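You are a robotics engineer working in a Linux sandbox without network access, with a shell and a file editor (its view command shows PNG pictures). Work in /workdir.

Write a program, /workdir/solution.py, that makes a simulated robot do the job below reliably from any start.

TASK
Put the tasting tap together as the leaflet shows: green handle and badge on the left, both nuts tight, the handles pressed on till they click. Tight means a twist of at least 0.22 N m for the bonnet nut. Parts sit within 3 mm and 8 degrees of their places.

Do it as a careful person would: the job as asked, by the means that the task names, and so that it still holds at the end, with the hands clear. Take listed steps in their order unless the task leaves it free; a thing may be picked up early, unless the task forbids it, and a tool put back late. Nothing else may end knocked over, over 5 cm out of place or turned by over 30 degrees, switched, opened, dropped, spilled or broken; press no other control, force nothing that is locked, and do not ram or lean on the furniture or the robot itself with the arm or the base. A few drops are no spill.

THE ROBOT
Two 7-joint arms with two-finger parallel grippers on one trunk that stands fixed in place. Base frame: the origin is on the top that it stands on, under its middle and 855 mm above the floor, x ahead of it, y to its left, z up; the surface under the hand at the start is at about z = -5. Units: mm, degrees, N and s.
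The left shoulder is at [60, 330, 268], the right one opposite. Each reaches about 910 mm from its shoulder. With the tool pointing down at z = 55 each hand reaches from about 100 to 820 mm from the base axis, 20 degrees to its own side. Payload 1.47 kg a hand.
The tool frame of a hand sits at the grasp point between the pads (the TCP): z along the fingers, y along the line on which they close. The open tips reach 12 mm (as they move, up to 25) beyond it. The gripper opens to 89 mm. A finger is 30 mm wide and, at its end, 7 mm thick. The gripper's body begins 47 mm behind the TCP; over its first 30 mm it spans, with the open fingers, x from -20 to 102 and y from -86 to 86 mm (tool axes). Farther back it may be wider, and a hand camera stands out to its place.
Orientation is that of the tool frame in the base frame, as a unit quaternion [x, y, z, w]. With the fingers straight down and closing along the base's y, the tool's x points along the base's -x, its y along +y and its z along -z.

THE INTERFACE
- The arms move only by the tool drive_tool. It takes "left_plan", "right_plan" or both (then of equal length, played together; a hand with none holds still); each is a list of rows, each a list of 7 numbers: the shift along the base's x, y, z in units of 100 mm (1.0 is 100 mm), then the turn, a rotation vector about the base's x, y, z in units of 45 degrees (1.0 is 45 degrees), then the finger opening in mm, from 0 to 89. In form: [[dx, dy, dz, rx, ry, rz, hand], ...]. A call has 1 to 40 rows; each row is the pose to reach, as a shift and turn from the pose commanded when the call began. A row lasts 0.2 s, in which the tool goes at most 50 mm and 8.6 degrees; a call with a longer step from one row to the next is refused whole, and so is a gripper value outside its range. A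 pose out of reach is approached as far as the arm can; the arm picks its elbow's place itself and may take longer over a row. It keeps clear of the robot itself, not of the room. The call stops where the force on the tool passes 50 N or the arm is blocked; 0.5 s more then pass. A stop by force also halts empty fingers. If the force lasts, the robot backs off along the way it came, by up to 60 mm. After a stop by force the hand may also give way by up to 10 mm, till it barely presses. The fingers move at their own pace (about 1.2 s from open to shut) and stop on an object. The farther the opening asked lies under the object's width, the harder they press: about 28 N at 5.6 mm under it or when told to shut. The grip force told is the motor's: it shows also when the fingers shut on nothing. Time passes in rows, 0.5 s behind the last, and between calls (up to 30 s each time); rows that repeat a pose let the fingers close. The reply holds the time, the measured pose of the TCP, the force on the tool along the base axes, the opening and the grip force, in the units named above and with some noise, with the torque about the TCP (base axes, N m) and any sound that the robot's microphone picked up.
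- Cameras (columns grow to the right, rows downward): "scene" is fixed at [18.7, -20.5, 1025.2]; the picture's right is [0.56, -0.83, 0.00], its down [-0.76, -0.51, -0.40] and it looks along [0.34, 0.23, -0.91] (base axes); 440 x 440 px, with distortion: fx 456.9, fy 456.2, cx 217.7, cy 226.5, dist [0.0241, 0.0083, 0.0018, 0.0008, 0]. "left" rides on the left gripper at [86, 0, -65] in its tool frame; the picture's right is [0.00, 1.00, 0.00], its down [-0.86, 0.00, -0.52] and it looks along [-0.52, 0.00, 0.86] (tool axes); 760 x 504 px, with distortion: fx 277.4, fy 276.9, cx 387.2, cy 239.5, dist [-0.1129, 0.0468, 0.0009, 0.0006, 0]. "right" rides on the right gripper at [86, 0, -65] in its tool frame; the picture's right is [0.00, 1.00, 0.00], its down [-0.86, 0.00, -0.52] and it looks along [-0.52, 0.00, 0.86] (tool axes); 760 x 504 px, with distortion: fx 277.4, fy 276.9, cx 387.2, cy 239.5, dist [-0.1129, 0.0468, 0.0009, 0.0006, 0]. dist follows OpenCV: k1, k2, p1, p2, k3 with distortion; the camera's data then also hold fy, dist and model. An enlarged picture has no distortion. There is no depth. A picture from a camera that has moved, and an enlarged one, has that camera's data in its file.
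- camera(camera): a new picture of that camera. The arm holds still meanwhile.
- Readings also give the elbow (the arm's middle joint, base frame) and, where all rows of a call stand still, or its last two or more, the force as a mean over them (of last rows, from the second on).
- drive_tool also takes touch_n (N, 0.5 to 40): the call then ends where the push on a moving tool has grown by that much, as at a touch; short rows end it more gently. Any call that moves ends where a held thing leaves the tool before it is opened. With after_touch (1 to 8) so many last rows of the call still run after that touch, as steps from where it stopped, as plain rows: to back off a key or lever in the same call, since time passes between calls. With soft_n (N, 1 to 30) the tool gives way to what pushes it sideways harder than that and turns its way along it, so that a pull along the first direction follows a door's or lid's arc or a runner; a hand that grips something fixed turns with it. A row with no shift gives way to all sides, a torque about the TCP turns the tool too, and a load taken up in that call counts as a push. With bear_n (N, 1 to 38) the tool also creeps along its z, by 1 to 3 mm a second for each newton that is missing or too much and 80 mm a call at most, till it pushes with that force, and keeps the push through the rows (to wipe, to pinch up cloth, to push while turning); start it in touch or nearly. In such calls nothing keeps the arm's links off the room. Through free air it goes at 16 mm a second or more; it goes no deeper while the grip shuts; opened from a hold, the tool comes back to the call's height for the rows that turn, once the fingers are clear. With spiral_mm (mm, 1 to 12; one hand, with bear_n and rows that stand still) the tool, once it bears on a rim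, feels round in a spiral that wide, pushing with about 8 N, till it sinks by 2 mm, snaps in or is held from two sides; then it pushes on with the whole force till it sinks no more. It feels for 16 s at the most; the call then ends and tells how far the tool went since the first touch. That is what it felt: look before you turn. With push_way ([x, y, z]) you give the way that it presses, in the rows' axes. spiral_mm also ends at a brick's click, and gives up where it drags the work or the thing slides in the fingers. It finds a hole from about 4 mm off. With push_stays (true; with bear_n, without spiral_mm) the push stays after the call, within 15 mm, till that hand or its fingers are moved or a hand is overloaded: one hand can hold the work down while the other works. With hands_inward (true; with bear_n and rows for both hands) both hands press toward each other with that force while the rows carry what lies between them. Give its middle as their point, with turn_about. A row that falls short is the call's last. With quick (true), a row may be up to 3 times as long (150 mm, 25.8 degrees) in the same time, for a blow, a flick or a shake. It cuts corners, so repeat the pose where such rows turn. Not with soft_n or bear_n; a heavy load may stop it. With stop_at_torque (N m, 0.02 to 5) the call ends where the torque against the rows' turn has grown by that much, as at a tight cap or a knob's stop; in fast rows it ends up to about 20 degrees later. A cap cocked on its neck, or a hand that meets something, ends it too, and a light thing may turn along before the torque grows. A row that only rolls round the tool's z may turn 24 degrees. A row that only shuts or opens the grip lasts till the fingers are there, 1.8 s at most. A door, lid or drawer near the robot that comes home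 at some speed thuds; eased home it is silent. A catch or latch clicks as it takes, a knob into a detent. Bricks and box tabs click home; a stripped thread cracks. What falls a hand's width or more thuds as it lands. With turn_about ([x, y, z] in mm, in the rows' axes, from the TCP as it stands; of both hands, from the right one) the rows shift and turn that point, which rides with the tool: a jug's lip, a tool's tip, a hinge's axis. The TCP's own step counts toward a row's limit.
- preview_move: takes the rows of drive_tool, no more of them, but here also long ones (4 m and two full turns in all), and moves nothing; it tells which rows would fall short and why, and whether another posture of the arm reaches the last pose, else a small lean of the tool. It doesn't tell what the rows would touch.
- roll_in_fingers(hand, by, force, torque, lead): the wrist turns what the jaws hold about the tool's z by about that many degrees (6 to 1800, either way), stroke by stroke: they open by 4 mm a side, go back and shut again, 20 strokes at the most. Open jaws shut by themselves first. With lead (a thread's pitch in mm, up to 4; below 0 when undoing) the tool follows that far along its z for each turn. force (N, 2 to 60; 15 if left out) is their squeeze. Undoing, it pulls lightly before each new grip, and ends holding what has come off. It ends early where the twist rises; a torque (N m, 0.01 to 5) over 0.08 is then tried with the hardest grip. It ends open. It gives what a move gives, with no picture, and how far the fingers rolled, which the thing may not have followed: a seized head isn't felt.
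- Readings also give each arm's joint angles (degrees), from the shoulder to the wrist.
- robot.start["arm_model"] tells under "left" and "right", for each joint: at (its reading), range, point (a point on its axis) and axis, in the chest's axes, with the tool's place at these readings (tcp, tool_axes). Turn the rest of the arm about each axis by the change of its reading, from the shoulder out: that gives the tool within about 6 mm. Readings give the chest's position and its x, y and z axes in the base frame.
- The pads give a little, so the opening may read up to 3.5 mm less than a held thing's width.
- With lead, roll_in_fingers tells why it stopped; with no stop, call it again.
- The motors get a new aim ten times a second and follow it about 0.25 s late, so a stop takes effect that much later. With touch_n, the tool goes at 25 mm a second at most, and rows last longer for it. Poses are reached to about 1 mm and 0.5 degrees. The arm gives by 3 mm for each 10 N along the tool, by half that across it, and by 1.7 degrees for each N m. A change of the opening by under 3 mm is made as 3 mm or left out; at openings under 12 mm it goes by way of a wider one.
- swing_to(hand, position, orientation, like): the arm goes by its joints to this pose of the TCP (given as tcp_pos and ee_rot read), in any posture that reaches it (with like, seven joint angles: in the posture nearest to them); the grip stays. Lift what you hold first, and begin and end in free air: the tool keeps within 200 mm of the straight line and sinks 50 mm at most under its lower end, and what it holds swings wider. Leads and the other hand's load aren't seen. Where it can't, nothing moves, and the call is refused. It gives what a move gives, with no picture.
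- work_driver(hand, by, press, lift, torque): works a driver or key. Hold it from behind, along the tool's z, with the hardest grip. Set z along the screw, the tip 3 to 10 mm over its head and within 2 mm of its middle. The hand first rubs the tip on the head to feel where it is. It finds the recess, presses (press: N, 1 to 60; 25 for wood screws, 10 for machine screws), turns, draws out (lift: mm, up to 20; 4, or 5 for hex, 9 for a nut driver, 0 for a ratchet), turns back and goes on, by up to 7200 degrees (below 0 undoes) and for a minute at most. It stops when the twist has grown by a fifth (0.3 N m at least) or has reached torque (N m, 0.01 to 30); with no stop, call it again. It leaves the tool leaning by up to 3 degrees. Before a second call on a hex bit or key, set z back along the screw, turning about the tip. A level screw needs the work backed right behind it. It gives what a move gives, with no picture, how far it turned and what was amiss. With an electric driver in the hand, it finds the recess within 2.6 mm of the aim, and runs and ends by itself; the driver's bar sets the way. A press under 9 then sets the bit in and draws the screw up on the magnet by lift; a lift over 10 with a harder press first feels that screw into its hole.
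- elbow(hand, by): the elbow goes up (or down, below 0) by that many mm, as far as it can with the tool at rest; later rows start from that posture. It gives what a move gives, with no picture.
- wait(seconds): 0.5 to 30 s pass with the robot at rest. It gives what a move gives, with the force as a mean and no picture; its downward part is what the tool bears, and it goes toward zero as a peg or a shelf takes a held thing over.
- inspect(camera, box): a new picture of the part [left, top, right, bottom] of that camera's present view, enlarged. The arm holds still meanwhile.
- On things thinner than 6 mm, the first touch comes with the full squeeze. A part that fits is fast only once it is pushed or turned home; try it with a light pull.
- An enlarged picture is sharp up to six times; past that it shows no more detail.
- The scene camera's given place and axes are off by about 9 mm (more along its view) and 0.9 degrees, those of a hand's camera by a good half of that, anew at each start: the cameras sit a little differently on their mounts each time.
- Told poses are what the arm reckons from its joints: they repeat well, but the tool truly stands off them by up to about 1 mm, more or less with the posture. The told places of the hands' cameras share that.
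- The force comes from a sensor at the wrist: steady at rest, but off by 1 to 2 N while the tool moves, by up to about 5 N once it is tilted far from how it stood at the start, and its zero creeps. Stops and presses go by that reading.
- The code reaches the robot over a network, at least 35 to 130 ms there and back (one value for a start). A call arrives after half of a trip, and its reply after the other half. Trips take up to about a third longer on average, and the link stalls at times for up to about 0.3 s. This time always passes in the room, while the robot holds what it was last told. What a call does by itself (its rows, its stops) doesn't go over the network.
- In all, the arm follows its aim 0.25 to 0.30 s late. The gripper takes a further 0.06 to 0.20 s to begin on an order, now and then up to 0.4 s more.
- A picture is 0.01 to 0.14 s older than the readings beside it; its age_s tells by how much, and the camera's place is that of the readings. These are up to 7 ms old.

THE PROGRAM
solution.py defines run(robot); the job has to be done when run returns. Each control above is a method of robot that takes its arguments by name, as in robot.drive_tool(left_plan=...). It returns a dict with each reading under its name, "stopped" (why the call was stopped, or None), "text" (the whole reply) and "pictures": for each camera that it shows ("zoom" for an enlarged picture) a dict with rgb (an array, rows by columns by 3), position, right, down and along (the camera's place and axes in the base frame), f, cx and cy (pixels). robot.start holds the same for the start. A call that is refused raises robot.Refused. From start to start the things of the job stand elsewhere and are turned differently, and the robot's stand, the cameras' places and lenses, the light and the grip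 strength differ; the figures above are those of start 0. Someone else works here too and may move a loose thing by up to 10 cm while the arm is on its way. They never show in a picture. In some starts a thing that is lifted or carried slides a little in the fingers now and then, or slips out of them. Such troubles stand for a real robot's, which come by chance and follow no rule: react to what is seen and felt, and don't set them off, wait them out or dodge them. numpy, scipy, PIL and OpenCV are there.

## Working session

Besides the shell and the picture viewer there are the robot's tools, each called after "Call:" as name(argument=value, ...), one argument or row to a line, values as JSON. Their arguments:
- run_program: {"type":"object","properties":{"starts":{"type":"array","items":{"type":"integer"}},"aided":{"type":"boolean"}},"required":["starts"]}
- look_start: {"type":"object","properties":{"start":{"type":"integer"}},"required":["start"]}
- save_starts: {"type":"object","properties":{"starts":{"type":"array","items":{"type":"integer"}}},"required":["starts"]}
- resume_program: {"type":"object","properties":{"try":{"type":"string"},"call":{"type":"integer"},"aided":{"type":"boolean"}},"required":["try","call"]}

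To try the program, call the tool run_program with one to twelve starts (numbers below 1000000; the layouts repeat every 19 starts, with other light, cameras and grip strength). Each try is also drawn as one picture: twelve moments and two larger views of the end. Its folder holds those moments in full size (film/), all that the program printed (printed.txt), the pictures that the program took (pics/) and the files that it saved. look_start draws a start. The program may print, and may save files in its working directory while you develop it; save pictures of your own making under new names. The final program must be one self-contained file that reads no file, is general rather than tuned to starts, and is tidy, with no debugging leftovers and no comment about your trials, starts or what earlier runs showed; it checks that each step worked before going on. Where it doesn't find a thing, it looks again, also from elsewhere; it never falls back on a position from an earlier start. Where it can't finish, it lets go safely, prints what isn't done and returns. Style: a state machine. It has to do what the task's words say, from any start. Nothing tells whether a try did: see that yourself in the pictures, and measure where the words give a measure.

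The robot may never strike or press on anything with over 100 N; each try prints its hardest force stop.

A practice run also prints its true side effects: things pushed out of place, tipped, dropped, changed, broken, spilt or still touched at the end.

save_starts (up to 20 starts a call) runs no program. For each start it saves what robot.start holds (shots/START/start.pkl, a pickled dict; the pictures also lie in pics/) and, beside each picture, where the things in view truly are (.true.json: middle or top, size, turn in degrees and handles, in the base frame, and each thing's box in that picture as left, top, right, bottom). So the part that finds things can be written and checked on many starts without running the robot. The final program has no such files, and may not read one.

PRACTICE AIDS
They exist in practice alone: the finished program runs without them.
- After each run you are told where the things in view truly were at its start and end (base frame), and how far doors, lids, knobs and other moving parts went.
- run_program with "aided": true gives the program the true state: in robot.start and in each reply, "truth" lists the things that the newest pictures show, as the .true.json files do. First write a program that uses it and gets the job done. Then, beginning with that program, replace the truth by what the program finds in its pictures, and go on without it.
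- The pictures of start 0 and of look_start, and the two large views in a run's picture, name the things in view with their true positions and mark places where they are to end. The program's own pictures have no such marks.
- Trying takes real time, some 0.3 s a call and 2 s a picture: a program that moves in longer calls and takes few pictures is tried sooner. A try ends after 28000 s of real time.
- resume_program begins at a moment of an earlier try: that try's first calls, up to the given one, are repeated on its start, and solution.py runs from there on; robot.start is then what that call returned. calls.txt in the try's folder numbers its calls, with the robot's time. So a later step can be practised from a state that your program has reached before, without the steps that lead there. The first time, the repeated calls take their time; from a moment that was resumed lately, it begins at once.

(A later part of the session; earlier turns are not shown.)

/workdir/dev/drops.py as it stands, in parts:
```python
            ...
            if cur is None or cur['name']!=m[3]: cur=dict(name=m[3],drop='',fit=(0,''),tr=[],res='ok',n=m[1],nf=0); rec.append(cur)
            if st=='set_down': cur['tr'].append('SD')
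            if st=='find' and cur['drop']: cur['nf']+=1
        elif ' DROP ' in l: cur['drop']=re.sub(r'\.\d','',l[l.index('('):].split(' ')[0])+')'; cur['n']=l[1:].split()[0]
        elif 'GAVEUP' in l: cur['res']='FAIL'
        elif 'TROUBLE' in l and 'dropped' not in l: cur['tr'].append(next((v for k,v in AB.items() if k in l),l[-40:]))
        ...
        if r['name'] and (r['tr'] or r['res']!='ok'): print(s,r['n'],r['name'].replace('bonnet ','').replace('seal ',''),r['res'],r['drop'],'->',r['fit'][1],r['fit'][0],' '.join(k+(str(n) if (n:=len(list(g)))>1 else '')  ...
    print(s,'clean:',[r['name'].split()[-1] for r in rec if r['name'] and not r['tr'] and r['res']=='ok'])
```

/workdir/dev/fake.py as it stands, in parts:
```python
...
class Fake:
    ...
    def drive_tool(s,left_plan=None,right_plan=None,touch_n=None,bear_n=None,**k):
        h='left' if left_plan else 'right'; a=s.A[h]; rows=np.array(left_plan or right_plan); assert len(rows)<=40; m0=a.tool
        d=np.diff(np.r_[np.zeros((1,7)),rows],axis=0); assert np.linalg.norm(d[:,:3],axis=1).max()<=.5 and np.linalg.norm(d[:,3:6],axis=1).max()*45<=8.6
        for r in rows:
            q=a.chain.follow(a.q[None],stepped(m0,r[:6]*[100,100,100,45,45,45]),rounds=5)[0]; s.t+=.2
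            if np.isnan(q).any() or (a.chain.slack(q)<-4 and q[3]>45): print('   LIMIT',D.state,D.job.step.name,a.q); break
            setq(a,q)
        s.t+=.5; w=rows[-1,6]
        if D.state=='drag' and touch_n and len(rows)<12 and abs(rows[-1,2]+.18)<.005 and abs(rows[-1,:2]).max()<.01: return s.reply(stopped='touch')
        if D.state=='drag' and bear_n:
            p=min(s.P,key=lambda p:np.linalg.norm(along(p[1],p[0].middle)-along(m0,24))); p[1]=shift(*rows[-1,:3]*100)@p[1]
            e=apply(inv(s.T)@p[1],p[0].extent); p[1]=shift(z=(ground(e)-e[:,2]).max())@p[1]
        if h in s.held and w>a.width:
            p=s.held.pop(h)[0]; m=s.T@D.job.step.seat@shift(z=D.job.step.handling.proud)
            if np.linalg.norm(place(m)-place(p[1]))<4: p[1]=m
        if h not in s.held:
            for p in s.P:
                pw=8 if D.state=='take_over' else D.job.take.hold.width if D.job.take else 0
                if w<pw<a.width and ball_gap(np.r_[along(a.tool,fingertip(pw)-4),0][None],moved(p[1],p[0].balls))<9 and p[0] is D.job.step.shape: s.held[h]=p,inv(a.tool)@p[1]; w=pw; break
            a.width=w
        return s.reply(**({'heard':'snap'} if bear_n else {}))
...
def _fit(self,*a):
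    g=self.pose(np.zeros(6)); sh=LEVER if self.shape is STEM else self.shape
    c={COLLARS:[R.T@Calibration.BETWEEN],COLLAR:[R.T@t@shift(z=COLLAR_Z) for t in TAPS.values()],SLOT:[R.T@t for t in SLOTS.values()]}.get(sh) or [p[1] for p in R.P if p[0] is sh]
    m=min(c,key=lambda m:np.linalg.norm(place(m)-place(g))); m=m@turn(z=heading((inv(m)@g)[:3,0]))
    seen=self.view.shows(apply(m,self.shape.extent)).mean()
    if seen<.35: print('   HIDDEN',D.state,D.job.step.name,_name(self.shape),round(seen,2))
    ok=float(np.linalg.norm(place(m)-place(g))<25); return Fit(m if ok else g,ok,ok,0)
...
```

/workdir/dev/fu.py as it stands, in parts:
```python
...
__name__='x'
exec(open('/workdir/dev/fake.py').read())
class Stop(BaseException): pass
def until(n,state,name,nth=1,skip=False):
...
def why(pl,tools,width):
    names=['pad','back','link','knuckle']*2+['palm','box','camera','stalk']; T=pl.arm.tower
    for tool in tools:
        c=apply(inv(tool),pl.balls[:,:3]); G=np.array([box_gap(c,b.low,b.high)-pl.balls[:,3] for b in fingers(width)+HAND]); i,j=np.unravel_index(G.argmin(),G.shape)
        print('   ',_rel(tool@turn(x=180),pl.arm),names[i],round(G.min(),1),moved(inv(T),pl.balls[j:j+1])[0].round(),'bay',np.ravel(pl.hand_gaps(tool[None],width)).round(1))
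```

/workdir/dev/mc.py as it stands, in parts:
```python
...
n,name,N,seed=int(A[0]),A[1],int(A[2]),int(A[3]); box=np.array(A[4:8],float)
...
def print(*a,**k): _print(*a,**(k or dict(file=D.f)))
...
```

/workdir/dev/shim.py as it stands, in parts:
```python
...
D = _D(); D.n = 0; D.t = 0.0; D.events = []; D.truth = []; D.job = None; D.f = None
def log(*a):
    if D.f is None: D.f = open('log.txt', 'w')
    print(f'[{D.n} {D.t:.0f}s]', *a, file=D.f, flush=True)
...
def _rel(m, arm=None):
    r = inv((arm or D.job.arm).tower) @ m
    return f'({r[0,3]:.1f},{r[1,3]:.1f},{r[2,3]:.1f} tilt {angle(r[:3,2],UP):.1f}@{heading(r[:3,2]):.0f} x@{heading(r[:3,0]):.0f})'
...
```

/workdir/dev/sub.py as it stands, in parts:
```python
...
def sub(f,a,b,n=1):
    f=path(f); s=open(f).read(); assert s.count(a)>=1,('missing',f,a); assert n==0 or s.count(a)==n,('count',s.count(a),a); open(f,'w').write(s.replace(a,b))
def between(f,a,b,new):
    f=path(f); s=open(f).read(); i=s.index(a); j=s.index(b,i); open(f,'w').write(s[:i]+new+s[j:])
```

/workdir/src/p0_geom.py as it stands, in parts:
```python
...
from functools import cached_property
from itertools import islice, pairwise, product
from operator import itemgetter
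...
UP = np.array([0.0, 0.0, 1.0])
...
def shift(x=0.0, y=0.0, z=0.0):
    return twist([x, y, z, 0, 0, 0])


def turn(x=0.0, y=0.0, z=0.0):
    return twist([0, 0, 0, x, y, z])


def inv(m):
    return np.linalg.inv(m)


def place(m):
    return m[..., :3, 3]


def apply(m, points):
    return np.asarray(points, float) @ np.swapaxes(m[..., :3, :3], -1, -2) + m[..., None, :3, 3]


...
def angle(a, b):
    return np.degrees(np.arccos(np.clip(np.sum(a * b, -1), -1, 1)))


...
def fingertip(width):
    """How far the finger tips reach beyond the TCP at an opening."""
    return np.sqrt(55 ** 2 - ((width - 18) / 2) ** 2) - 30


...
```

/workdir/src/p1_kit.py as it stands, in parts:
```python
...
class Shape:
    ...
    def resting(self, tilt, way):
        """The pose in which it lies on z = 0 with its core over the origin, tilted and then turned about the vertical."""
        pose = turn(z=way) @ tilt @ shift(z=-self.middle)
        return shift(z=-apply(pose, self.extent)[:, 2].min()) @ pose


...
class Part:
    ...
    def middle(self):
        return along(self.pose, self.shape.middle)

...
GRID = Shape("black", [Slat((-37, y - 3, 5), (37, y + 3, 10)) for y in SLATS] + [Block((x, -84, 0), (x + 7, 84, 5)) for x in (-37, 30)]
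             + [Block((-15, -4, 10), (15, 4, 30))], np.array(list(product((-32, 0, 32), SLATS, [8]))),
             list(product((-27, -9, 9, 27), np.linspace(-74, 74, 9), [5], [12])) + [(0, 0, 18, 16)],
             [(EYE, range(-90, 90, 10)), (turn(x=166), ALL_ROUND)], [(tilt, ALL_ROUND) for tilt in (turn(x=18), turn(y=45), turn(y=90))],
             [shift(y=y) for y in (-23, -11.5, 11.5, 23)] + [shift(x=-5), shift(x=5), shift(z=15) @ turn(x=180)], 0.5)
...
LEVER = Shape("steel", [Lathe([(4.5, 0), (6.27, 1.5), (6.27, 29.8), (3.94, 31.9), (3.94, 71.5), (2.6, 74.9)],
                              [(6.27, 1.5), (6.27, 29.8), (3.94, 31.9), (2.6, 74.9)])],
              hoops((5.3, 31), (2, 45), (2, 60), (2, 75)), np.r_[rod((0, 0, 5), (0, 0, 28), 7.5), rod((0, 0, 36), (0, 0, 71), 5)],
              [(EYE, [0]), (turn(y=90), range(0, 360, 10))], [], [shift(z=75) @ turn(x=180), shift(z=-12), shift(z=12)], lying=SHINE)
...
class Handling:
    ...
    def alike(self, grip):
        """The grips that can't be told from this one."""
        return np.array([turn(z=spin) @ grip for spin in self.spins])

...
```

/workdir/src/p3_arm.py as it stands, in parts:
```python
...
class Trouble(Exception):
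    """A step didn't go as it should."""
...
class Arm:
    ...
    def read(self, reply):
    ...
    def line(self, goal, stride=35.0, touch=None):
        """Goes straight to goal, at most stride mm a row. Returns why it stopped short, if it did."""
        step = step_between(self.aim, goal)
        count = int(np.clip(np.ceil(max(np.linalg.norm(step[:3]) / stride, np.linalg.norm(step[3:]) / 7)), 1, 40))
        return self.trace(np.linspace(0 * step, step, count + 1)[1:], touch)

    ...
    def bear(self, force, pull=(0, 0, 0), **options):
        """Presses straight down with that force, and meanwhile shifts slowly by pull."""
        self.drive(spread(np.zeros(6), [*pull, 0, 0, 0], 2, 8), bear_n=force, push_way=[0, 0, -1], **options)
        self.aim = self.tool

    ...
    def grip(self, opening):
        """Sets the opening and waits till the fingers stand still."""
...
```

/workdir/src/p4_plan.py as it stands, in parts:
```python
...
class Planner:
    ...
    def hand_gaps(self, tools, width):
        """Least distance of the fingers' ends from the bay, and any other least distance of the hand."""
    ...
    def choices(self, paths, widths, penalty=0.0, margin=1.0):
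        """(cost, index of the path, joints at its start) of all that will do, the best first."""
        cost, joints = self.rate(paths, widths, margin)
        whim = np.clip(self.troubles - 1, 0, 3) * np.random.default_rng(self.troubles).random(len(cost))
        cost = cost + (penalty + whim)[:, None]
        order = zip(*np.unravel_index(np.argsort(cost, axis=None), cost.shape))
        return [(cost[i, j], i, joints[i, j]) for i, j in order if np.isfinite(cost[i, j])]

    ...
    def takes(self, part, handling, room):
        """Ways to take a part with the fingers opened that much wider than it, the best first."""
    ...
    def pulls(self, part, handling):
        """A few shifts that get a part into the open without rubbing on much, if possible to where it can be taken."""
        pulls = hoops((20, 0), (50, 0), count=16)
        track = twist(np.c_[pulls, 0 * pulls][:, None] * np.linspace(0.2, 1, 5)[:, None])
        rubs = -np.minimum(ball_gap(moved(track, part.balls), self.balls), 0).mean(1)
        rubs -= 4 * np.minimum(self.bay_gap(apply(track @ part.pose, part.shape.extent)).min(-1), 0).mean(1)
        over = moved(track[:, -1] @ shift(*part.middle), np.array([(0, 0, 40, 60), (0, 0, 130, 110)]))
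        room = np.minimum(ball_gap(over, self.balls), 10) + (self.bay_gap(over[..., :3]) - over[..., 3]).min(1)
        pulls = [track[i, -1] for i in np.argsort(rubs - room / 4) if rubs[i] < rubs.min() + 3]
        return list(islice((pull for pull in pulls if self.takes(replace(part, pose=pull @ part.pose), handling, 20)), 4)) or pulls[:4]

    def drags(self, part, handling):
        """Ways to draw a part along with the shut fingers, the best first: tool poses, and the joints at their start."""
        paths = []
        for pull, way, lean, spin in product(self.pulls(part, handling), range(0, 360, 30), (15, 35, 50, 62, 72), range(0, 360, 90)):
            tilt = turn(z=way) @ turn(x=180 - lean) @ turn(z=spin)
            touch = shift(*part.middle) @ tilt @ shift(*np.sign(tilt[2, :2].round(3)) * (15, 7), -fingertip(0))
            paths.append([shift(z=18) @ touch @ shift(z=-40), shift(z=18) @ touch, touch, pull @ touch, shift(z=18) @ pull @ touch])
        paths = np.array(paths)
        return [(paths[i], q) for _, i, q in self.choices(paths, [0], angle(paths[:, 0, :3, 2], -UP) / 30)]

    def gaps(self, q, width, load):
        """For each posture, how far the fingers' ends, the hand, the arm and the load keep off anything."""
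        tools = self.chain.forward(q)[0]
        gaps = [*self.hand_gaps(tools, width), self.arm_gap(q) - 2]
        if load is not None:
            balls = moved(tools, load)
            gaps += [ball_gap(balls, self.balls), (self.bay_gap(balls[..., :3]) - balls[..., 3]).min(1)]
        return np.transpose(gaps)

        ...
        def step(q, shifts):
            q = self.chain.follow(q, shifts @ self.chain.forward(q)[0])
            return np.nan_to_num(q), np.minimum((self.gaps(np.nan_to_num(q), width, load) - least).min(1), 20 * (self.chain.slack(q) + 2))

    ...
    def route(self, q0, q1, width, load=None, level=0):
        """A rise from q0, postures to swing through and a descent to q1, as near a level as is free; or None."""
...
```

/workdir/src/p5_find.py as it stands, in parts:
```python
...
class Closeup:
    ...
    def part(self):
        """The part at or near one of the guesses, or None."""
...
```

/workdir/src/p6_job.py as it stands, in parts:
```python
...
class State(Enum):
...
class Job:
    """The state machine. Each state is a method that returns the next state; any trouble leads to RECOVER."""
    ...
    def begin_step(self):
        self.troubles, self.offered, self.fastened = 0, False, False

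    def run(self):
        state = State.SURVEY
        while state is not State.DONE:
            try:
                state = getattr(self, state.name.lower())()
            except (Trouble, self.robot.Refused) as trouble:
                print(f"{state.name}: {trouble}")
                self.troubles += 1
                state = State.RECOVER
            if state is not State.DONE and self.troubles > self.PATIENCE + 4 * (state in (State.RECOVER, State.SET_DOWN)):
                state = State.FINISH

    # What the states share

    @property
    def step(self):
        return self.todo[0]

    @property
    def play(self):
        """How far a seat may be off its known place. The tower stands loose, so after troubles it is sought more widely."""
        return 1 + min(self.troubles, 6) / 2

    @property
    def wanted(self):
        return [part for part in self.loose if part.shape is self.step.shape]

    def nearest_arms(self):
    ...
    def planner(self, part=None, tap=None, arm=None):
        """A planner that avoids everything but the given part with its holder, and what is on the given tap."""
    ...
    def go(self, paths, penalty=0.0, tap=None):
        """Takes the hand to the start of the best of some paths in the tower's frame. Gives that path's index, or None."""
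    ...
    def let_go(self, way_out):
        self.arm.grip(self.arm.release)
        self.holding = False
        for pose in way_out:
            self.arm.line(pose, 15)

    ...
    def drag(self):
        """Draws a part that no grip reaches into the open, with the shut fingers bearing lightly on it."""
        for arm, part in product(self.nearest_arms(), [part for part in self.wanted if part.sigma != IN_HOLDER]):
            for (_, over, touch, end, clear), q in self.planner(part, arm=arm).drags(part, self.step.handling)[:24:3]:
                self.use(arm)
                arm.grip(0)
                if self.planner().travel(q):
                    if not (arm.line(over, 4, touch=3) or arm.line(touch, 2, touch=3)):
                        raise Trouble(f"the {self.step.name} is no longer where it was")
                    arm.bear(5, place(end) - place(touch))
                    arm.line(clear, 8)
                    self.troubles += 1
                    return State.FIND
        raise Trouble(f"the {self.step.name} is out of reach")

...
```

```bash
cd /workdir && cat > /tmp/t2.py <<'E'
import sys; sys.argv=sys.argv[:1]
exec(open('/workdir/dev/fu.py').read())
import collections
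for n in (9,4):
  job=until(n,'approach','white badge',skip=True); part=job.wanted[0]; sh=part.shape
  for xy in ((22,-44,12),(75,-52,12)):
    part.pose=R.T@shift(*xy)@sh.resting(sh.rests[0][0],-89); arm=job.arms['right']; pl=job.planner(part,arm=arm)
    keep={}
    ch0=pl.choices
    def ch(paths,*a): keep['p']=paths; return ch0(paths,*a)
    pl.choices=ch; d=pl.drags(part,job.step.handling); P=keep['p']
    G=np.array([pl.hand_gaps(P[:,k],0)[1] for k in range(5)]); g=G.min(0); o=np.argsort(-g)
    print(n,xy,len(d),'hand ok',(g>1).sum(),'routes',[job.planner(arm=arm).route(arm.q,q,0) is not None for _,q in d[:24:3]])
    for i in o[:12:4]: print(G[:,i]); why(pl,P[i,[G[:,i].argmin()]],0)
E
python /tmp/t2.py | cut -c1-160
```

```text
9 (22, -44, 12) 0 hand ok 0 routes []
[ 2.2  2.2 -0.9 -5.5 11.7]
    (19.9,-106.7,33.6 tilt 62.0@-53 x@-143) link -5.5 [  31. -126.    8.   10.] bay [ 2.5 -5.5]
[-7.6 -7.6  1.1  2.3 19.2]
    (27.7,-88.4,80.7 tilt 50.0@-83 x@-173) knuckle -7.6 [ 58. -72. 163.  29.] bay [45.6 -7.6]
[ 8.9  7.   2.1 -8.5  7.4]
    (22.9,-106.6,37.0 tilt 50.0@-113 x@-23) knuckle -8.5 [ -16. -150.   12.   14.] bay [ 4.  -8.5]
9 (75, -52, 12) 0 hand ok 0 routes []
[-3.5 -3.5  9.5 -7.3  9.9]
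    (83.1,-115.6,37.0 tilt 50.0@-83 x@-173) knuckle -7.3 [  90. -170.    8.   15.] bay [ 4.  -7.3]
[ 2.9 -3.5 -7.8 -1.8 -5.1]
    (80.4,-59.1,43.1 tilt 50.0@-53 x@-53) pad 7.9 [58. -0. 46. 27.] bay [ 4.  -7.8]
[-8.3 -8.3  2.7  4.6 21.4]
    (57.7,-93.3,80.7 tilt 50.0@-113 x@-23) knuckle -8.3 [ 58. -72. 163.  29.] bay [47.7 -8.3]
4 (22, -44, 12) 0 hand ok 0 routes []
[ 0.9  0.9  0.5 -2.  -2. ]
    (5.8,-73.9,55.0 tilt 50.0@-123 x@-33) palm -2.0 [ -10. -170.   73.   15.] bay [15.8 -2. ]
[ 0.6  0.6 -8.7 -8.4 -3.6]
    (12.1,-59.2,33.6 tilt 62.0@-123 x@-33) stalk -8.7 [ -10. -170.   73.   15.] bay [ 2.5 -8.7]
[13.1 -3.9 -8.8 -8.8 -5.1]
    (6.8,-34.1,33.6 tilt 62.0@147 x@57) stalk 12.0 [-50.  58. 116.   7.] bay [ 2.5 -8.8]
4 (75, -52, 12) 0 hand ok 0 routes []
[-5.6 -5.6  0.9 -5.7 10.5]
    (71.7,-116.0,37.0 tilt 50.0@-93 x@-3) knuckle -5.7 [  90. -170.    8.   15.] bay [ 4.2 -5.7]
[ -8.9  -8.9 -11.5  -8.3  -2.7]
    (67.3,-63.8,37.0 tilt 50.0@-123 x@-33) palm -11.5 [ -10. -170.   73.   15.] bay [  4.  -11.5]
[-12.4 -12.  -12.   -9.5 -10.2]
    (102.7,-37.8,90.7 tilt 35.0@27 x@-63) knuckle -7.9 [ 58. -43. 163.  29.] bay [ 47.1 -12.4]
```

```bash
cd /workdir && cat > /tmp/e5.py <<'E'
exec(open('/workdir/dev/sub.py').read())
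sub('p0_geom.py','import islice, pairwise','import chain, islice, pairwise')
sub('p4_plan.py','"""A few shifts that get a part into the open without rubbing on much, if possible to where it can be taken."""','"""Shifts that get a part into the open without rubbing on much, first those after which it can be taken."""')
between('p4_plan.py','        return list(islice(','    def gaps(self','''        return chain((pull for pull in pulls if self.takes(replace(part, pose=pull @ part.pose), handling, 20)), pulls)

    def drags(self, part, handling):
        """Ways to draw a part along with the shut fingers on it, the best first: tool poses, and the joints at their start."""
        top, clear = shift(*part.middle[:2], apply(part.pose, part.shape.extent)[:, 2].max()), shift(z=7)
        tilts = [turn(z=way) @ turn(x=180 - lean) @ turn(z=spin)
                 for way, lean, spin in product(range(0, 360, 20), (15, 35, 48, 56, 64), range(0, 360, 45))]
        touches = [top @ tilt @ shift(*np.sign(-tilt[2, :2].round(3)) * (-15, -7), -fingertip(0)) for tilt in tilts]
        for pull in self.pulls(part, handling):
            paths = np.array([[clear @ touch @ shift(z=-30), clear @ touch, touch, pull @ touch] for touch in touches])
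            yield from ((paths[i], q) for _, i, q in self.choices(paths, [0], angle(paths[:, 0, :3, 2], -UP) / 30)[:12:4])

''')
sub('p6_job.py','''for (_, over, touch, end, clear), q in self.planner(part, arm=arm).drags(part, self.step.handling)[:24:3]:''','''for (start, over, touch, end), q in islice(self.planner(part, arm=arm).drags(part, self.step.handling), 12):''')
between('p6_job.py','                    if not (arm.line(over','                    self.troubles += 1\n                    return State.FIND','''                    if not (arm.line(over, 4, touch=3) or arm.line(shift(z=-23) @ touch, 2, touch=3)):
                        raise Trouble(f"the {self.step.name} is no longer where it was")
                    pull = place(end) - place(touch)
                    arm.bear(5, pull)
                    arm.line(shift(*pull) @ over, 5)
                    arm.line(shift(*pull) @ start, 10)
''')
sub('/workdir/dev/fake.py','len(rows)<12 and abs(rows[-1,2]+.18)<.005','abs(rows[-1,2]+.3)<.005')
E
python /tmp/e5.py && ./build.sh
(I='0 1 6 9 10' timeout 560 python dev/mc.py 9 'white badge' 14 1 -90 130 -110 20 > /tmp/m1.txt 2>&1 ) &  V=1 timeout 400 python dev/mc.py 4 'left lever' 12 1 -20 130 -20 110 > /tmp/m2.txt 2>&1; wait; cat /tmp/m1.txt /tmp/m2.txt | cut -c1-120
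```

```text
1785 solution.py
0 [ 40 -76  16] @-58 DRAG[  65 -120] ok 2s
1 [ 22 -44  16] @-89 DRAG[  9 -92] SET_[  90 -255] ok 10s
6 [ 75 -52  16] @75 DRAG[  81 -102] SET_[-120 -180] ok 18s
9 [ 28 -51  16] @-15 DRAG[  34 -101] DRAG[  83 -114] DRAG[  77 -133] SET_[-100 -160] ok 19s
10 [ 20 -55  16] @-153 DRAG[   7 -103] ok 2s
0 [11 14 18] @-90 ok 2s
1 [56 46 18] @-89 ok 2s
2 [ 5 29 18] @114 ok 2s
3 [31 51 18] @71 ok 2s
4 [129  12   6] @92 ok 2s
5 [43 66 18] @164 ok 2s
6 [-4  6 18] @102 ok 2s
7 [27 21 18] @-152 ok 2s
8 [126  81   6] @-75 ok 2s
9 [107  -4   6] @-96 ok 2s
10 [ 8 31 18] @83 ok 2s
11 [34 63 18] @137 ok 2s
```

```bash
cd /workdir && cat > /tmp/e6.py <<'E'
exec(open('/workdir/dev/sub.py').read())
sub('p4_plan.py','shift(*part.middle[:2], apply(part.pose, part.shape.extent)[:, 2].max())','shift(*part.middle[:2], part.top)')
sub('p4_plan.py','np.sign(-tilt[2, :2].round(3)) * (-15, -7)','np.sign(tilt[2, :2].round(3)) * (15, 7)')
sub('p1_kit.py','''    @property
    def balls(self):''','''    @property
    def top(self):
        return apply(self.pose, self.shape.extent)[:, 2].max()

    @property
    def balls(self):''')
sub('p6_job.py','shift(z=-23) @ touch','shift(z=part.middle[2] - part.top - 2) @ touch')
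sub('/workdir/dev/fake.py','abs(rows[-1,2]+.3)<.005 and ','')
E
python /tmp/e6.py
cat > dev/x_drop2.py <<'E'

# ---- emulated drops: parts are let fall several times
import random
random.seed()
D.left = {'drip grid': 3, 'right lever': 1, 'right seal ring': 1, 'right bonnet nut': 1, 'green badge': 2, 'white badge': 2, 'green handle': 2, 'white handle': 2}
D.origin = {}; Job.PATIENCE = 8
_insert, _grasp, _finish = Job.insert, Job.grasp, Job.finish
def _g(self):
    D.origin.setdefault(self.step.name, place(inv(self.arm.tower) @ self.take.part.pose)); return _grasp(self)
def _i(self):
    st, arm = self.step, self.arm
    if D.left.get(st.name):
        D.left[st.name] -= 1; a, b = D.origin[st.name], place(st.seat); self.troubles = 0; high = random.random() < .5; flip = st.shape is GRID and D.left[st.name] < 2
        for k in range(14):
            t = random.uniform(0.1, 1) if high else 0
            p = a + t * (b - a) + [random.uniform(-15, 15), random.uniform(-15, 15), 0]
            p[2] = (random.uniform(130, 200) + 100 * t if high else random.uniform(45, 110)) + 5 * k
            poses = [shift(*p)]
            if flip and k < 8: poses = [shift(random.uniform(20, 90), random.uniform(170, 270), 130 + 15 * k) @ turn(z=z) @ turn(y=y) for z in range(-40, 41, 20) for y in (-98, 98)]
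            ways = [(m, g) for m in poses for g in st.handling.alike(self.grip)]
            i = self.go([[m @ g] for m, g in ways])
            if i is not None:
                w = arm.opening; log('DROP', st.name, _rel(arm.tool @ inv(self.grip)))
                arm.grip(min(arm.width + 14, 89)); arm.grip(w); self.troubles = 0; raise Trouble('dropped ' + st.name)
    return _insert(self)
def _fin(self):
    if self.todo and len(self.first_views) == 2:
        st = self.todo.pop(0); print('GAVE UP', st.name); log('GAVEUP', st.name); self.begin_step()
        if self.holding: self.let_go([])
        if st.shape is LEVER: self.todo = [s for s in self.todo if s.tap != st.tap]
        if self.todo: return State.FIND
    return _finish(self)
def _tight(self): self.done.append(self.todo.pop(0)); self.begin_step(); return State.FIND
Job.insert, Job.grasp, Job.finish, Job.tighten = _i, _g, _fin, _tight
_print = print
def print(*a, **k):
    if k or str(a[0]).startswith(('GAVE', 'Not', 'The')): _print(*a, **k)
E
python - <<'E'
exec(open('/workdir/dev/sub.py').read())
sub('/workdir/dev/drops.py',"if st=='set_down': cur['tr'].append('SD')","if st in ('set_down','drag','take_over'): cur['tr'].append({'s':'SD','d':'DRAG@'+m[1],'t':'HO@'+m[1]}[st[0]])")
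sub('/workdir/dev/drops.py',"elif ' DROP ' in l: cur['drop']=","elif ' DROP ' in l:\n            cur=dict(name=cur['name'],drop='',fit=(0,''),tr=[],res='ok',n=0,nf=0); rec.append(cur); cur['drop']=")
sub('/workdir/dev/drops.py',"if r['name'] and not r['tr'] and","if r['drop'] and not r['tr'] and")
E
V=1 timeout 300 python dev/mc.py 4 'right lever' 8 1 -20 130 -20 110 | cut -c1-120 & sh dev/fakeall.sh 3; wait; ./build.sh dbg x_drop2.py; rm -rf /tmp/src_028; cp -r src /tmp/src_028
```

```text
0 [11 14 18] @-90 DRAG[-4  1] DRAG[  2 -18] DRAG[-4  1] DRAG[  2 -18] DRAG[-4  1] DRAG[  2 -18] LOOP 29s
3: OK| robot 668 s, cpu 36 s, calls 430|
1907 solution.pyTraceback (most recent call last):
  File "/workdir/dev/mc.py", line 26, in <module>
    try: st=getattr(job,st.name.lower())()
            ~~~~~~~~~~~~~~~~~~~~~~~~~~~~^^
  File "/workdir/src/p6_job.py", line 314, in grasp
    seen, planned = Closeup(arm, [part]).part(), part.pose
                    ~~~~~~~~~~~~~~~~~~~~~~~~~^^
  File "<string>", line 51, in _logged_part
  File "/workdir/src/p5_find.py", line 102, in part
    verdicts.append(self.judge(guess.pose, guess.sigma))
                    ~~~~~~~~~~^^^^^^^^^^^^^^^^^^^^^^^^^
  File "/workdir/src/p5_find.py", line 92, in judge
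    fit = Fitter(self.view, self.shape.look(pose), pose, sigma).fit()
  File "<string>", line 43, in _logged_fit
  File "<string>", line 58, in _fit
ValueError: min() iterable argument is empty
```

```bash
cd /workdir && sed -i 's/sh=LEVER if self.shape is STEM else/sh=LEVER if self.shape in (STEM,SHINE) else/' dev/fake.py; V=1 timeout 300 python dev/mc.py 4 'right lever' 10 1 -20 130 -20 110 | cut -c1-120 >/tmp/m1.txt &  V=1 timeout 300 python dev/mc.py 3 'green handle' 10 2 -60 130 -130 10 | cut -c1-120 >/tmp/m2.txt; wait; cat /tmp/m1.txt /tmp/m2.txt
```

```text
0 [11 14 18] @-90 DRAG[-4  1] DRAG[  2 -18] DRAG[-4  1] DRAG[  2 -18] DRAG[-4  1] DRAG[  2 -18] LOOP 30s
1 [56 46 18] @-89 DRAG[23 84] SET_[-80 140] ok 16s
2 [ 5 29 18] @114 DRAG[4 9] DRAG[  3 -11] DRAG[4 9] DRAG[  3 -11] DRAG[4 9] DRAG[  3 -11] LOOP 14s
3 [31 51 18] @71 DRAG[15 98] ok 3s
4 [129  12   6] @92 s_out_of_reach s_out_of_reach s_out_of_reach s_out_of_reach s_out_of_reach s_out_of_reach LOOP 46s
5 [43 66 18] @164 DRAG[ 10 104] ok 13s
6 [-4  6 18] @102 DRAG[ -5 -14] DRAG[-4  6] DRAG[ -5 -14] DRAG[-4  6] DRAG[ -5 -14] DRAG[-4  6] LOOP 15s
7 [27 21 18] @-152 s_out_of_reach s_out_of_reach s_out_of_reach s_out_of_reach s_out_of_reach s_out_of_reach LOOP 47s
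8 [126  81   6] @-75 DRAG[108  89] SET_[-80 140] ok 16s
9 [107  -4   6] @-96 s_out_of_reach s_out_of_reach s_out_of_reach s_out_of_reach s_out_of_reach s_out_of_reach LOOP 46s
0 [-43 -46  34] @-98 SET_[ 50 240] ok 40s
1 [ 22 -36  25] @152 s_out_of_reach s_out_of_reach s_out_of_reach s_out_of_reach s_out_of_reach s_out_of_reach LOOP 89s
2 [ 38 -47  25] @-50 DRAG[ 47 -96] ok 4s
3 [ 58 -59  25] @-23 DRAG[  85 -102] ok 6s
4 [  97 -115   13] @21 DRAG[  68 -155] SET_[-110 -200] ok 53s
5 [  39 -129   13] @53 SET_[-120 -240] ok 53s
6 [-59  -3  34] @-118 SET_[ 70 240] ok 44s
```

Call:
run_program(
  starts=[200,201,203,209,213,218],
  aided=true,
)

```text
start 200: the program ran to its end; ended at 731 s after 316 calls; force stops 0; side effects: none; picture: runs/028_start200/film.png
truly, at the start (base frame, mm): drip grid middle [494.0, 321.0, 15.0], turned -90.0 degrees; tap lever middle [394.0, 376.0, 37.0], turned -90.0 degrees; seal ring middle [309.0, 376.0, 15.0], turned -90.0 degrees; tap badge middle [492.0, -159.0, 32.0], turned -90.0 degrees; tap lever middle [394.0, 286.0, 37.0], turned -90.0 degrees; seal ring middle [309.0, 286.0, 15.0], turned -90.0 degrees; tap badge middle [492.0, -74.0, 32.0], turned -90.0 degrees; bonnet nut middle [293.0, -58.0, 10.0], turned 81.0 degrees; tap handle middle [387.0, -184.0, 12.0], turned -56.0 degrees; bonnet nut middle [289.0, -175.0, 10.0], turned -104.0 degrees; tap handle middle [372.0, -53.0, 12.0], turned 95.0 degrees; tap tower middle [403.0, 96.0, 102.0], turned -90.0 degrees; crown cap middle [429.0, -375.0, 264.0], turned -76.0 degrees; crown cap middle [527.0, -367.0, 264.0], turned -52.0 degrees; blue work board middle [398.0, 96.0, 8.0], turned -90.0 degrees; tap leaflet middle [673.0, 258.0,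 124.0], turned -91.0 degrees
truly, at the end (base frame, mm): drip grid middle [489.0, 371.0, 15.0], turned -75.0 degrees; tap lever middle [394.0, 376.0, 37.0], turned -90.0 degrees; seal ring middle [309.0, 376.0, 15.0], turned -90.0 degrees; tap badge middle [492.0, -159.0, 32.0], turned -90.0 degrees; tap lever middle [394.0, 286.0, 37.0], turned -90.0 degrees; seal ring middle [309.0, 286.0, 15.0], turned -90.0 degrees; tap badge middle [492.0, -74.0, 32.0], turned -90.0 degrees; bonnet nut middle [293.0, -58.0, 10.0], turned 81.0 degrees; tap handle middle [388.0, -183.0, 11.0], turned 11.0 degrees; bonnet nut middle [289.0, -175.0, 10.0], turned -104.0 degrees; tap handle middle [373.0, -53.0, 12.0], turned 36.0 degrees; tap tower middle [403.0, 96.0, 102.0], turned -90.0 degrees; tap leaflet middle [673.0, 258.0, 124.0], turned -91.0 degrees; right curtain middle [217.0, 700.0, 350.0], slid to 644.6 (shut 0.0, open 806.0)
truly, parts that move: ring pull turns from 0 (shut) to 85 (open) degrees: -0 at the start, -0 to -0 on the way, -0 at the end; right curtain slides from 0 (shut) to 806 (open) mm: 644.6 at the start, 644.6 to 644.6 on the way, 644.6 at the end
GAVE UP drip grid
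GAVE UP left lever
GAVE UP right lever
GAVE UP green badge
GAVE UP white badge
The tap is assembled.

start 201: the program ran to its end; ended at 2430 s after 1423 calls; force stops 1, the hardest at 55 N; side effects: none; picture: runs/028_start201/film.png
truly, at the start (base frame, mm): drip grid middle [442.0, 321.0, 14.0], turned -83.0 degrees; tap lever middle [336.0, 364.0, 37.0], turned -83.0 degrees; seal ring middle [252.0, 354.0, 14.0], turned -83.0 degrees; tap badge middle [499.0, -156.0, 31.0], turned -83.0 degrees; tap lever middle [347.0, 274.0, 37.0], turned -83.0 degrees; seal ring middle [263.0, 264.0, 14.0], turned -83.0 degrees; tap badge middle [489.0, -71.0, 31.0], turned -83.0 degrees; bonnet nut middle [295.0, -94.0, 9.0], turned -83.0 degrees; tap handle middle [480.0, -262.0, 7.0], turned -23.0 degrees; bonnet nut middle [382.0, -224.0, 9.0], turned -40.0 degrees; tap handle middle [390.0, -83.0, 41.0], turned -83.0 degrees; tap tower middle [380.0, 87.0, 101.0], turned -83.0 degrees; tap leaflet middle [622.0, 285.0, 123.0], turned -85.0 degrees; blue work board middle [375.0, 86.0, 8.0], turned -83.0 degrees; crown cap middle [464.0, -377.0, 263.0], turned -69.0 degrees; crown cap middle [560.0, -358.0, 263.0], turned -45.0 degrees
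truly, at the end (base frame, mm): drip grid middle [339.0, 81.0, 29.0], turned 95.0 degrees; tap lever middle [342.0, 141.0, 197.0], turned -143.0 degrees; tap badge middle [560.0, -42.0, 10.0], turned 68.0 degrees; tap lever middle [275.0, 85.0, 24.0], turned -65.0 degrees; seal ring middle [262.0, 264.0, 14.0], turned -83.0 degrees; tap badge middle [488.0, -71.0, 31.0], turned -83.0 degrees; bonnet nut middle [342.0, 141.0, 197.0], turned 129.0 degrees; tap handle middle [342.0, 141.0, 258.0], turned 155.0 degrees; bonnet nut middle [382.0, -224.0, 9.0], turned -40.0 degrees; tap handle middle [389.0, -83.0, 41.0], turned -83.0 degrees; crown cap middle [464.0, -377.0, 263.0], turned -69.0 degrees; crown cap middle [560.0, -358.0, 263.0], turned -45.0 degrees; crown cap middle [508.0, -507.0, 263.0], turned -91.0 degrees; crown cap middle [597.0, -474.0, 263.0], turned -105.0 degrees; crown cap middle [673.0, -415.0, 263.0], turned -71.0 degrees; ring pull middle [358.0, -442.0, 154.0], turned to -0.0 degrees (shut 0.0, open 85.0)
truly, parts that move: right curtain slides from 0 (shut) to 806 (open) mm: 644.6 at the start, 644.6 to 644.6 on the way, 644.6 at the end; ring pull turns from 0 (shut) to 85 (open) degrees: -0 at the start, -0 to -0 on the way, -0 at the end; ring pull turns from 0 (shut) to 85 (open) degrees: -0 at the start, -0 to -0 on the way, -0 at the end; ring pull turns from 0 (shut) to 85 (open) degrees: -0 at the start, -0 to -0 on the way, -0 at the end
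GAVE UP right lever
GAVE UP green badge
GAVE UP white badge
The tap is assembled.

start 203: the program ran to its end; ended at 2370 s after 1441 calls; force stops 0; side effects: none; picture: runs/028_start203/film.png
truly, at the start (base frame, mm): drip grid middle [517.0, 141.0, 17.0], turned -105.0 degrees; tap lever middle [435.0, 220.0, 40.0], turned -105.0 degrees; seal ring middle [352.0, 242.0, 17.0], turned -105.0 degrees; tap badge middle [394.0, -322.0, 34.0], turned -105.0 degrees; tap lever middle [411.0, 133.0, 40.0], turned -105.0 degrees; seal ring middle [329.0, 155.0, 17.0], turned -105.0 degrees; tap badge middle [415.0, -240.0, 34.0], turned -105.0 degrees; bonnet nut middle [227.0, -190.0, 12.0], turned -105.0 degrees; tap handle middle [297.0, -297.0, 44.0], turned -105.0 degrees; bonnet nut middle [227.0, -276.0, 12.0], turned -128.0 degrees; tap handle middle [319.0, -215.0, 44.0], turned -105.0 degrees; crown cap middle [375.0, -533.0, 266.0], turned -67.0 degrees; tap tower middle [372.0, -53.0, 104.0], turned -105.0 degrees; crown cap middle [459.0, -628.0, 266.0], turned -93.0 degrees; beer bottle middle [375.0, -533.0, 131.0], turned -67.0 degrees; beer bottle middle [279.0, -515.0, 131.0], turned -91.0 degrees
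truly, at the end (base frame, mm): drip grid middle [318.0, -39.0, 29.0], turned -105.0 degrees; tap badge middle [408.0, -199.0, 6.0], turned 108.0 degrees; tap lever middle [328.0, -101.0, 200.0], turned 41.0 degrees; seal ring middle [328.0, -101.0, 197.0], turned -114.0 degrees; tap badge middle [440.0, -253.0, 24.0], turned -105.0 degrees; bonnet nut middle [358.0, 11.0, 200.0], turned -164.0 degrees; tap handle middle [358.0, 10.0, 261.0], turned 118.0 degrees; bonnet nut middle [328.0, -101.0, 200.0], turned -142.0 degrees; tap handle middle [315.0, -99.0, 252.0], turned -91.0 degrees; ring pull middle [157.0, -536.0, 157.0], turned to -0.0 degrees (shut 0.0, open 85.0); beer bottle middle [279.0, -515.0, 131.0], turned -91.0 degrees; beer bottle middle [375.0, -533.0, 131.0], turned -67.0 degrees; tap tower middle [372.0, -53.0, 104.0], turned -105.0 degrees; right curtain middle [345.0, 579.0, 352.0], slid to 644.6 (shut 0.0, open 806.0); tap leaflet middle [686.0, 54.0, 126.0], turned -105.0 degrees; wheat beer can middle [158.0, -537.0, 77.0], turned -117.0 degrees
truly, parts that move: right curtain slides from 0 (shut) to 806 (open) mm: 644.6 at the start, 644.6 to 644.6 on the way, 644.6 at the end; ring pull turns from 0 (shut) to 85 (open) degrees: -0 at the start, -0 to -0 on the way, -0 at the end; ring pull turns from 0 (shut) to 85 (open) degrees: -0 at the start, -0 to -0 on the way, -0 at the end; ring pull turns from 0 (shut) to 85 (open) degrees: -0 at the start, -0 to -0 on the way, -0 at the end
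GAVE UP green badge
GAVE UP white handle
The tap is assembled.

start 209: the program ran to its end; ended at 2308 s after 1257 calls; force stops 0; side effects: none; picture: runs/028_start209/film.png
truly, at the start (base frame, mm): drip grid middle [430.0, 403.0, 23.0], turned -86.0 degrees; tap lever middle [326.0, 452.0, 45.0], turned -86.0 degrees; seal ring middle [242.0, 446.0, 23.0], turned -86.0 degrees; tap badge middle [460.0, -76.0, 40.0], turned -86.0 degrees; tap lever middle [332.0, 362.0, 45.0], turned -86.0 degrees; seal ring middle [247.0, 356.0, 23.0], turned -86.0 degrees; tap badge middle [455.0, 9.0, 40.0], turned -86.0 degrees; bonnet nut middle [301.0, -11.0, 18.0], turned -118.0 degrees; tap handle middle [360.0, -82.0, 50.0], turned -86.0 degrees; bonnet nut middle [287.0, -103.0, 18.0], turned -176.0 degrees; tap handle middle [355.0, 2.0, 50.0], turned -86.0 degrees; crown cap middle [413.0, -296.0, 272.0], turned -72.0 degrees; crown cap middle [510.0, -281.0, 272.0], turned -48.0 degrees; tap leaflet middle [597.0, 374.0, 131.0], turned -86.0 degrees; right curtain middle [127.0, 763.0, 358.0], slid to 644.6 (shut 0.0, open 806.0); tap tower middle [354.0, 173.0, 110.0], turned -86.0 degrees
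truly, at the end (base frame, mm): drip grid middle [169.0, 211.0, 18.0], turned -81.0 degrees; tap lever middle [321.0, 229.0, 205.0], turned -145.0 degrees; seal ring middle [241.0, 446.0, 23.0], turned -86.0 degrees; tap badge middle [485.0, -25.0, 12.0], turned 24.0 degrees; tap lever middle [379.0, 232.0, 26.0], turned 114.0 degrees; seal ring middle [321.0, 229.0, 203.0], turned -45.0 degrees; tap badge middle [485.0, 39.0, 12.0], turned -149.0 degrees; bonnet nut middle [321.0, 229.0, 206.0], turned -59.0 degrees; tap handle middle [321.0, 229.0, 267.0], turned 33.0 degrees; bonnet nut middle [286.0, -103.0, 18.0], turned -177.0 degrees; tap handle middle [355.0, 3.0, 50.0], turned -86.0 degrees; crown cap middle [413.0, -296.0, 272.0], turned -72.0 degrees; crown cap middle [510.0, -281.0, 272.0], turned -48.0 degrees; crown cap middle [450.0, -428.0, 272.0], turned -94.0 degrees; crown cap middle [540.0, -400.0, 272.0], turned -108.0 degrees; crown cap middle [620.0, -345.0, 272.0], turned -74.0 degrees
truly, parts that move: right curtain slides from 0 (shut) to 806 (open) mm: 644.6 at the start, 644.6 to 644.6 on the way, 644.6 at the end; ring pull turns from 0 (shut) to 85 (open) degrees: -0 at the start, -0 to -0 on the way, -0 at the end
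GAVE UP drip grid
GAVE UP right lever
GAVE UP green badge
GAVE UP white badge
The tap is assembled.

start 213: the program ran to its end; ended at 3445 s after 1987 calls; force stops 0; side effects: none; picture: runs/028_start213/film.png
truly, at the start (base frame, mm): drip grid middle [471.0, 302.0, 20.0], turned -87.0 degrees; tap lever middle [368.0, 352.0, 42.0], turned -87.0 degrees; seal ring middle [283.0, 348.0, 20.0], turned -87.0 degrees; tap badge middle [495.0, -177.0, 37.0], turned -87.0 degrees; tap lever middle [372.0, 262.0, 42.0], turned -87.0 degrees; seal ring middle [288.0, 258.0, 20.0], turned -87.0 degrees; tap badge middle [491.0, -92.0, 37.0], turned -87.0 degrees; bonnet nut middle [296.0, -102.0, 15.0], turned -87.0 degrees; tap handle middle [396.0, -182.0, 47.0], turned -87.0 degrees; bonnet nut middle [365.0, -274.0, 13.0], turned -164.0 degrees; tap handle middle [391.0, -97.0, 47.0], turned -87.0 degrees; tap tower middle [392.0, 73.0, 107.0], turned -87.0 degrees; crown cap middle [445.0, -396.0, 269.0], turned -73.0 degrees; blue work board middle [387.0, 73.0, 13.0], turned -87.0 degrees; crown cap middle [542.0, -383.0, 269.0], turned -49.0 degrees; right curtain middle [173.0, 666.0, 355.0], slid to 644.6 (shut 0.0, open 806.0)
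truly, at the end (base frame, mm): drip grid middle [336.0, 69.0, 32.0], turned -87.0 degrees; tap badge middle [451.0, 103.0, 227.0], turned -85.0 degrees; tap lever middle [365.0, 13.0, 202.0], turned -110.0 degrees; tap badge middle [285.0, -64.0, 9.0], turned 153.0 degrees; bonnet nut middle [359.0, 129.0, 203.0], turned -27.0 degrees; tap handle middle [359.0, 129.0, 264.0], turned 54.0 degrees; bonnet nut middle [365.0, 13.0, 203.0], turned -59.0 degrees; tap handle middle [376.0, 22.0, 255.0], turned -81.0 degrees; ring pull middle [336.0, -453.0, 159.0], turned to -0.0 degrees (shut 0.0, open 85.0); beer bottle middle [445.0, -400.0, 133.0], turned -73.0 degrees; beer bottle middle [542.0, -383.0, 133.0], turned -49.0 degrees; tap tower middle [392.0, 73.0, 107.0], turned -87.0 degrees; right curtain middle [173.0, 666.0, 355.0], slid to 644.6 (shut 0.0, open 806.0); tap leaflet middle [654.0, 227.0, 128.0], turned -86.0 degrees; wheat beer can middle [337.0, -453.0, 79.0], turned -99.0 degrees; ring pull middle [318.0, -551.0, 159.0], turned to -0.0 degrees (shut 0.0, open 85.0)
truly, parts that move: right curtain slides from 0 (shut) to 806 (open) mm: 644.6 at the start, 644.6 to 644.6 on the way, 644.6 at the end; ring pull turns from 0 (shut) to 85 (open) degrees: -0 at the start, -0 to -0 on the way, -0 at the end; ring pull turns from 0 (shut) to 85 (open) degrees: -0 at the start, -0 to -0 on the way, -0 at the end; ring pull turns from 0 (shut) to 85 (open) degrees: -0 at the start, -0 to -0 on the way, -0 at the end
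GAVE UP white badge
GAVE UP white handle
The tap is assembled.

start 218: the program ran to its end; ended at 2494 s after 1430 calls; force stops 0; side effects: none; picture: runs/028_start218/film.png
truly, at the start (base frame, mm): drip grid middle [451.0, 237.0, 16.0], turned -97.0 degrees; tap lever middle [358.0, 304.0, 38.0], turned -97.0 degrees; seal ring middle [274.0, 315.0, 16.0], turned -97.0 degrees; tap badge middle [390.0, -239.0, 33.0], turned -97.0 degrees; tap lever middle [347.0, 215.0, 38.0], turned -97.0 degrees; seal ring middle [263.0, 226.0, 16.0], turned -97.0 degrees; tap badge middle [400.0, -155.0, 33.0], turned -97.0 degrees; bonnet nut middle [207.0, -130.0, 11.0], turned -97.0 degrees; tap handle middle [326.0, -246.0, 12.0], turned 8.0 degrees; bonnet nut middle [197.0, -279.0, 11.0], turned -110.0 degrees; tap handle middle [313.0, -116.0, 12.0], turned 18.0 degrees; tap tower middle [333.0, 25.0, 103.0], turned -97.0 degrees; crown cap middle [399.0, -450.0, 265.0], turned -59.0 degrees; crown cap middle [301.0, -446.0, 265.0], turned -83.0 degrees; blue work board middle [328.0, 26.0, 9.0], turned -97.0 degrees; tap leaflet middle [609.0, 176.0, 124.0], turned -97.0 degrees
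truly, at the end (base frame, mm): drip grid middle [277.0, 33.0, 28.0], turned 83.0 degrees; tap lever middle [310.0, 86.0, 198.0], turned -158.0 degrees; seal ring middle [274.0, 315.0, 16.0], turned -97.0 degrees; tap badge middle [210.0, -240.0, 5.0], turned 82.0 degrees; tap lever middle [349.0, 7.0, 19.0], turned 35.0 degrees; seal ring middle [311.0, 86.0, 196.0], turned -82.0 degrees; tap badge middle [434.0, -110.0, 5.0], turned -43.0 degrees; bonnet nut middle [310.0, 87.0, 199.0], turned -155.0 degrees; tap handle middle [310.0, 86.0, 260.0], turned 158.0 degrees; bonnet nut middle [196.0, -281.0, 11.0], turned -109.0 degrees; tap handle middle [315.0, -123.0, 12.0], turned -64.0 degrees; crown cap middle [301.0, -446.0, 265.0], turned -83.0 degrees; crown cap middle [407.0, -572.0, 265.0], turned -119.0 degrees; beer bottle middle [301.0, -446.0, 129.0], turned -83.0 degrees; beer bottle middle [399.0, -450.0, 129.0], turned -59.0 degrees; tap leaflet middle [609.0, 176.0, 124.0], turned -97.0 degrees
truly, parts that move: right curtain slides from 0 (shut) to 806 (open) mm: 644.6 at the start, 644.6 to 644.6 on the way, 644.6 at the end; ring pull turns from 0 (shut) to 85 (open) degrees: -0 at the start, -0 to -0 on the way, -0 at the end
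GAVE UP right lever
GAVE UP green badge
GAVE UP white badge
The tap is assembled.
```

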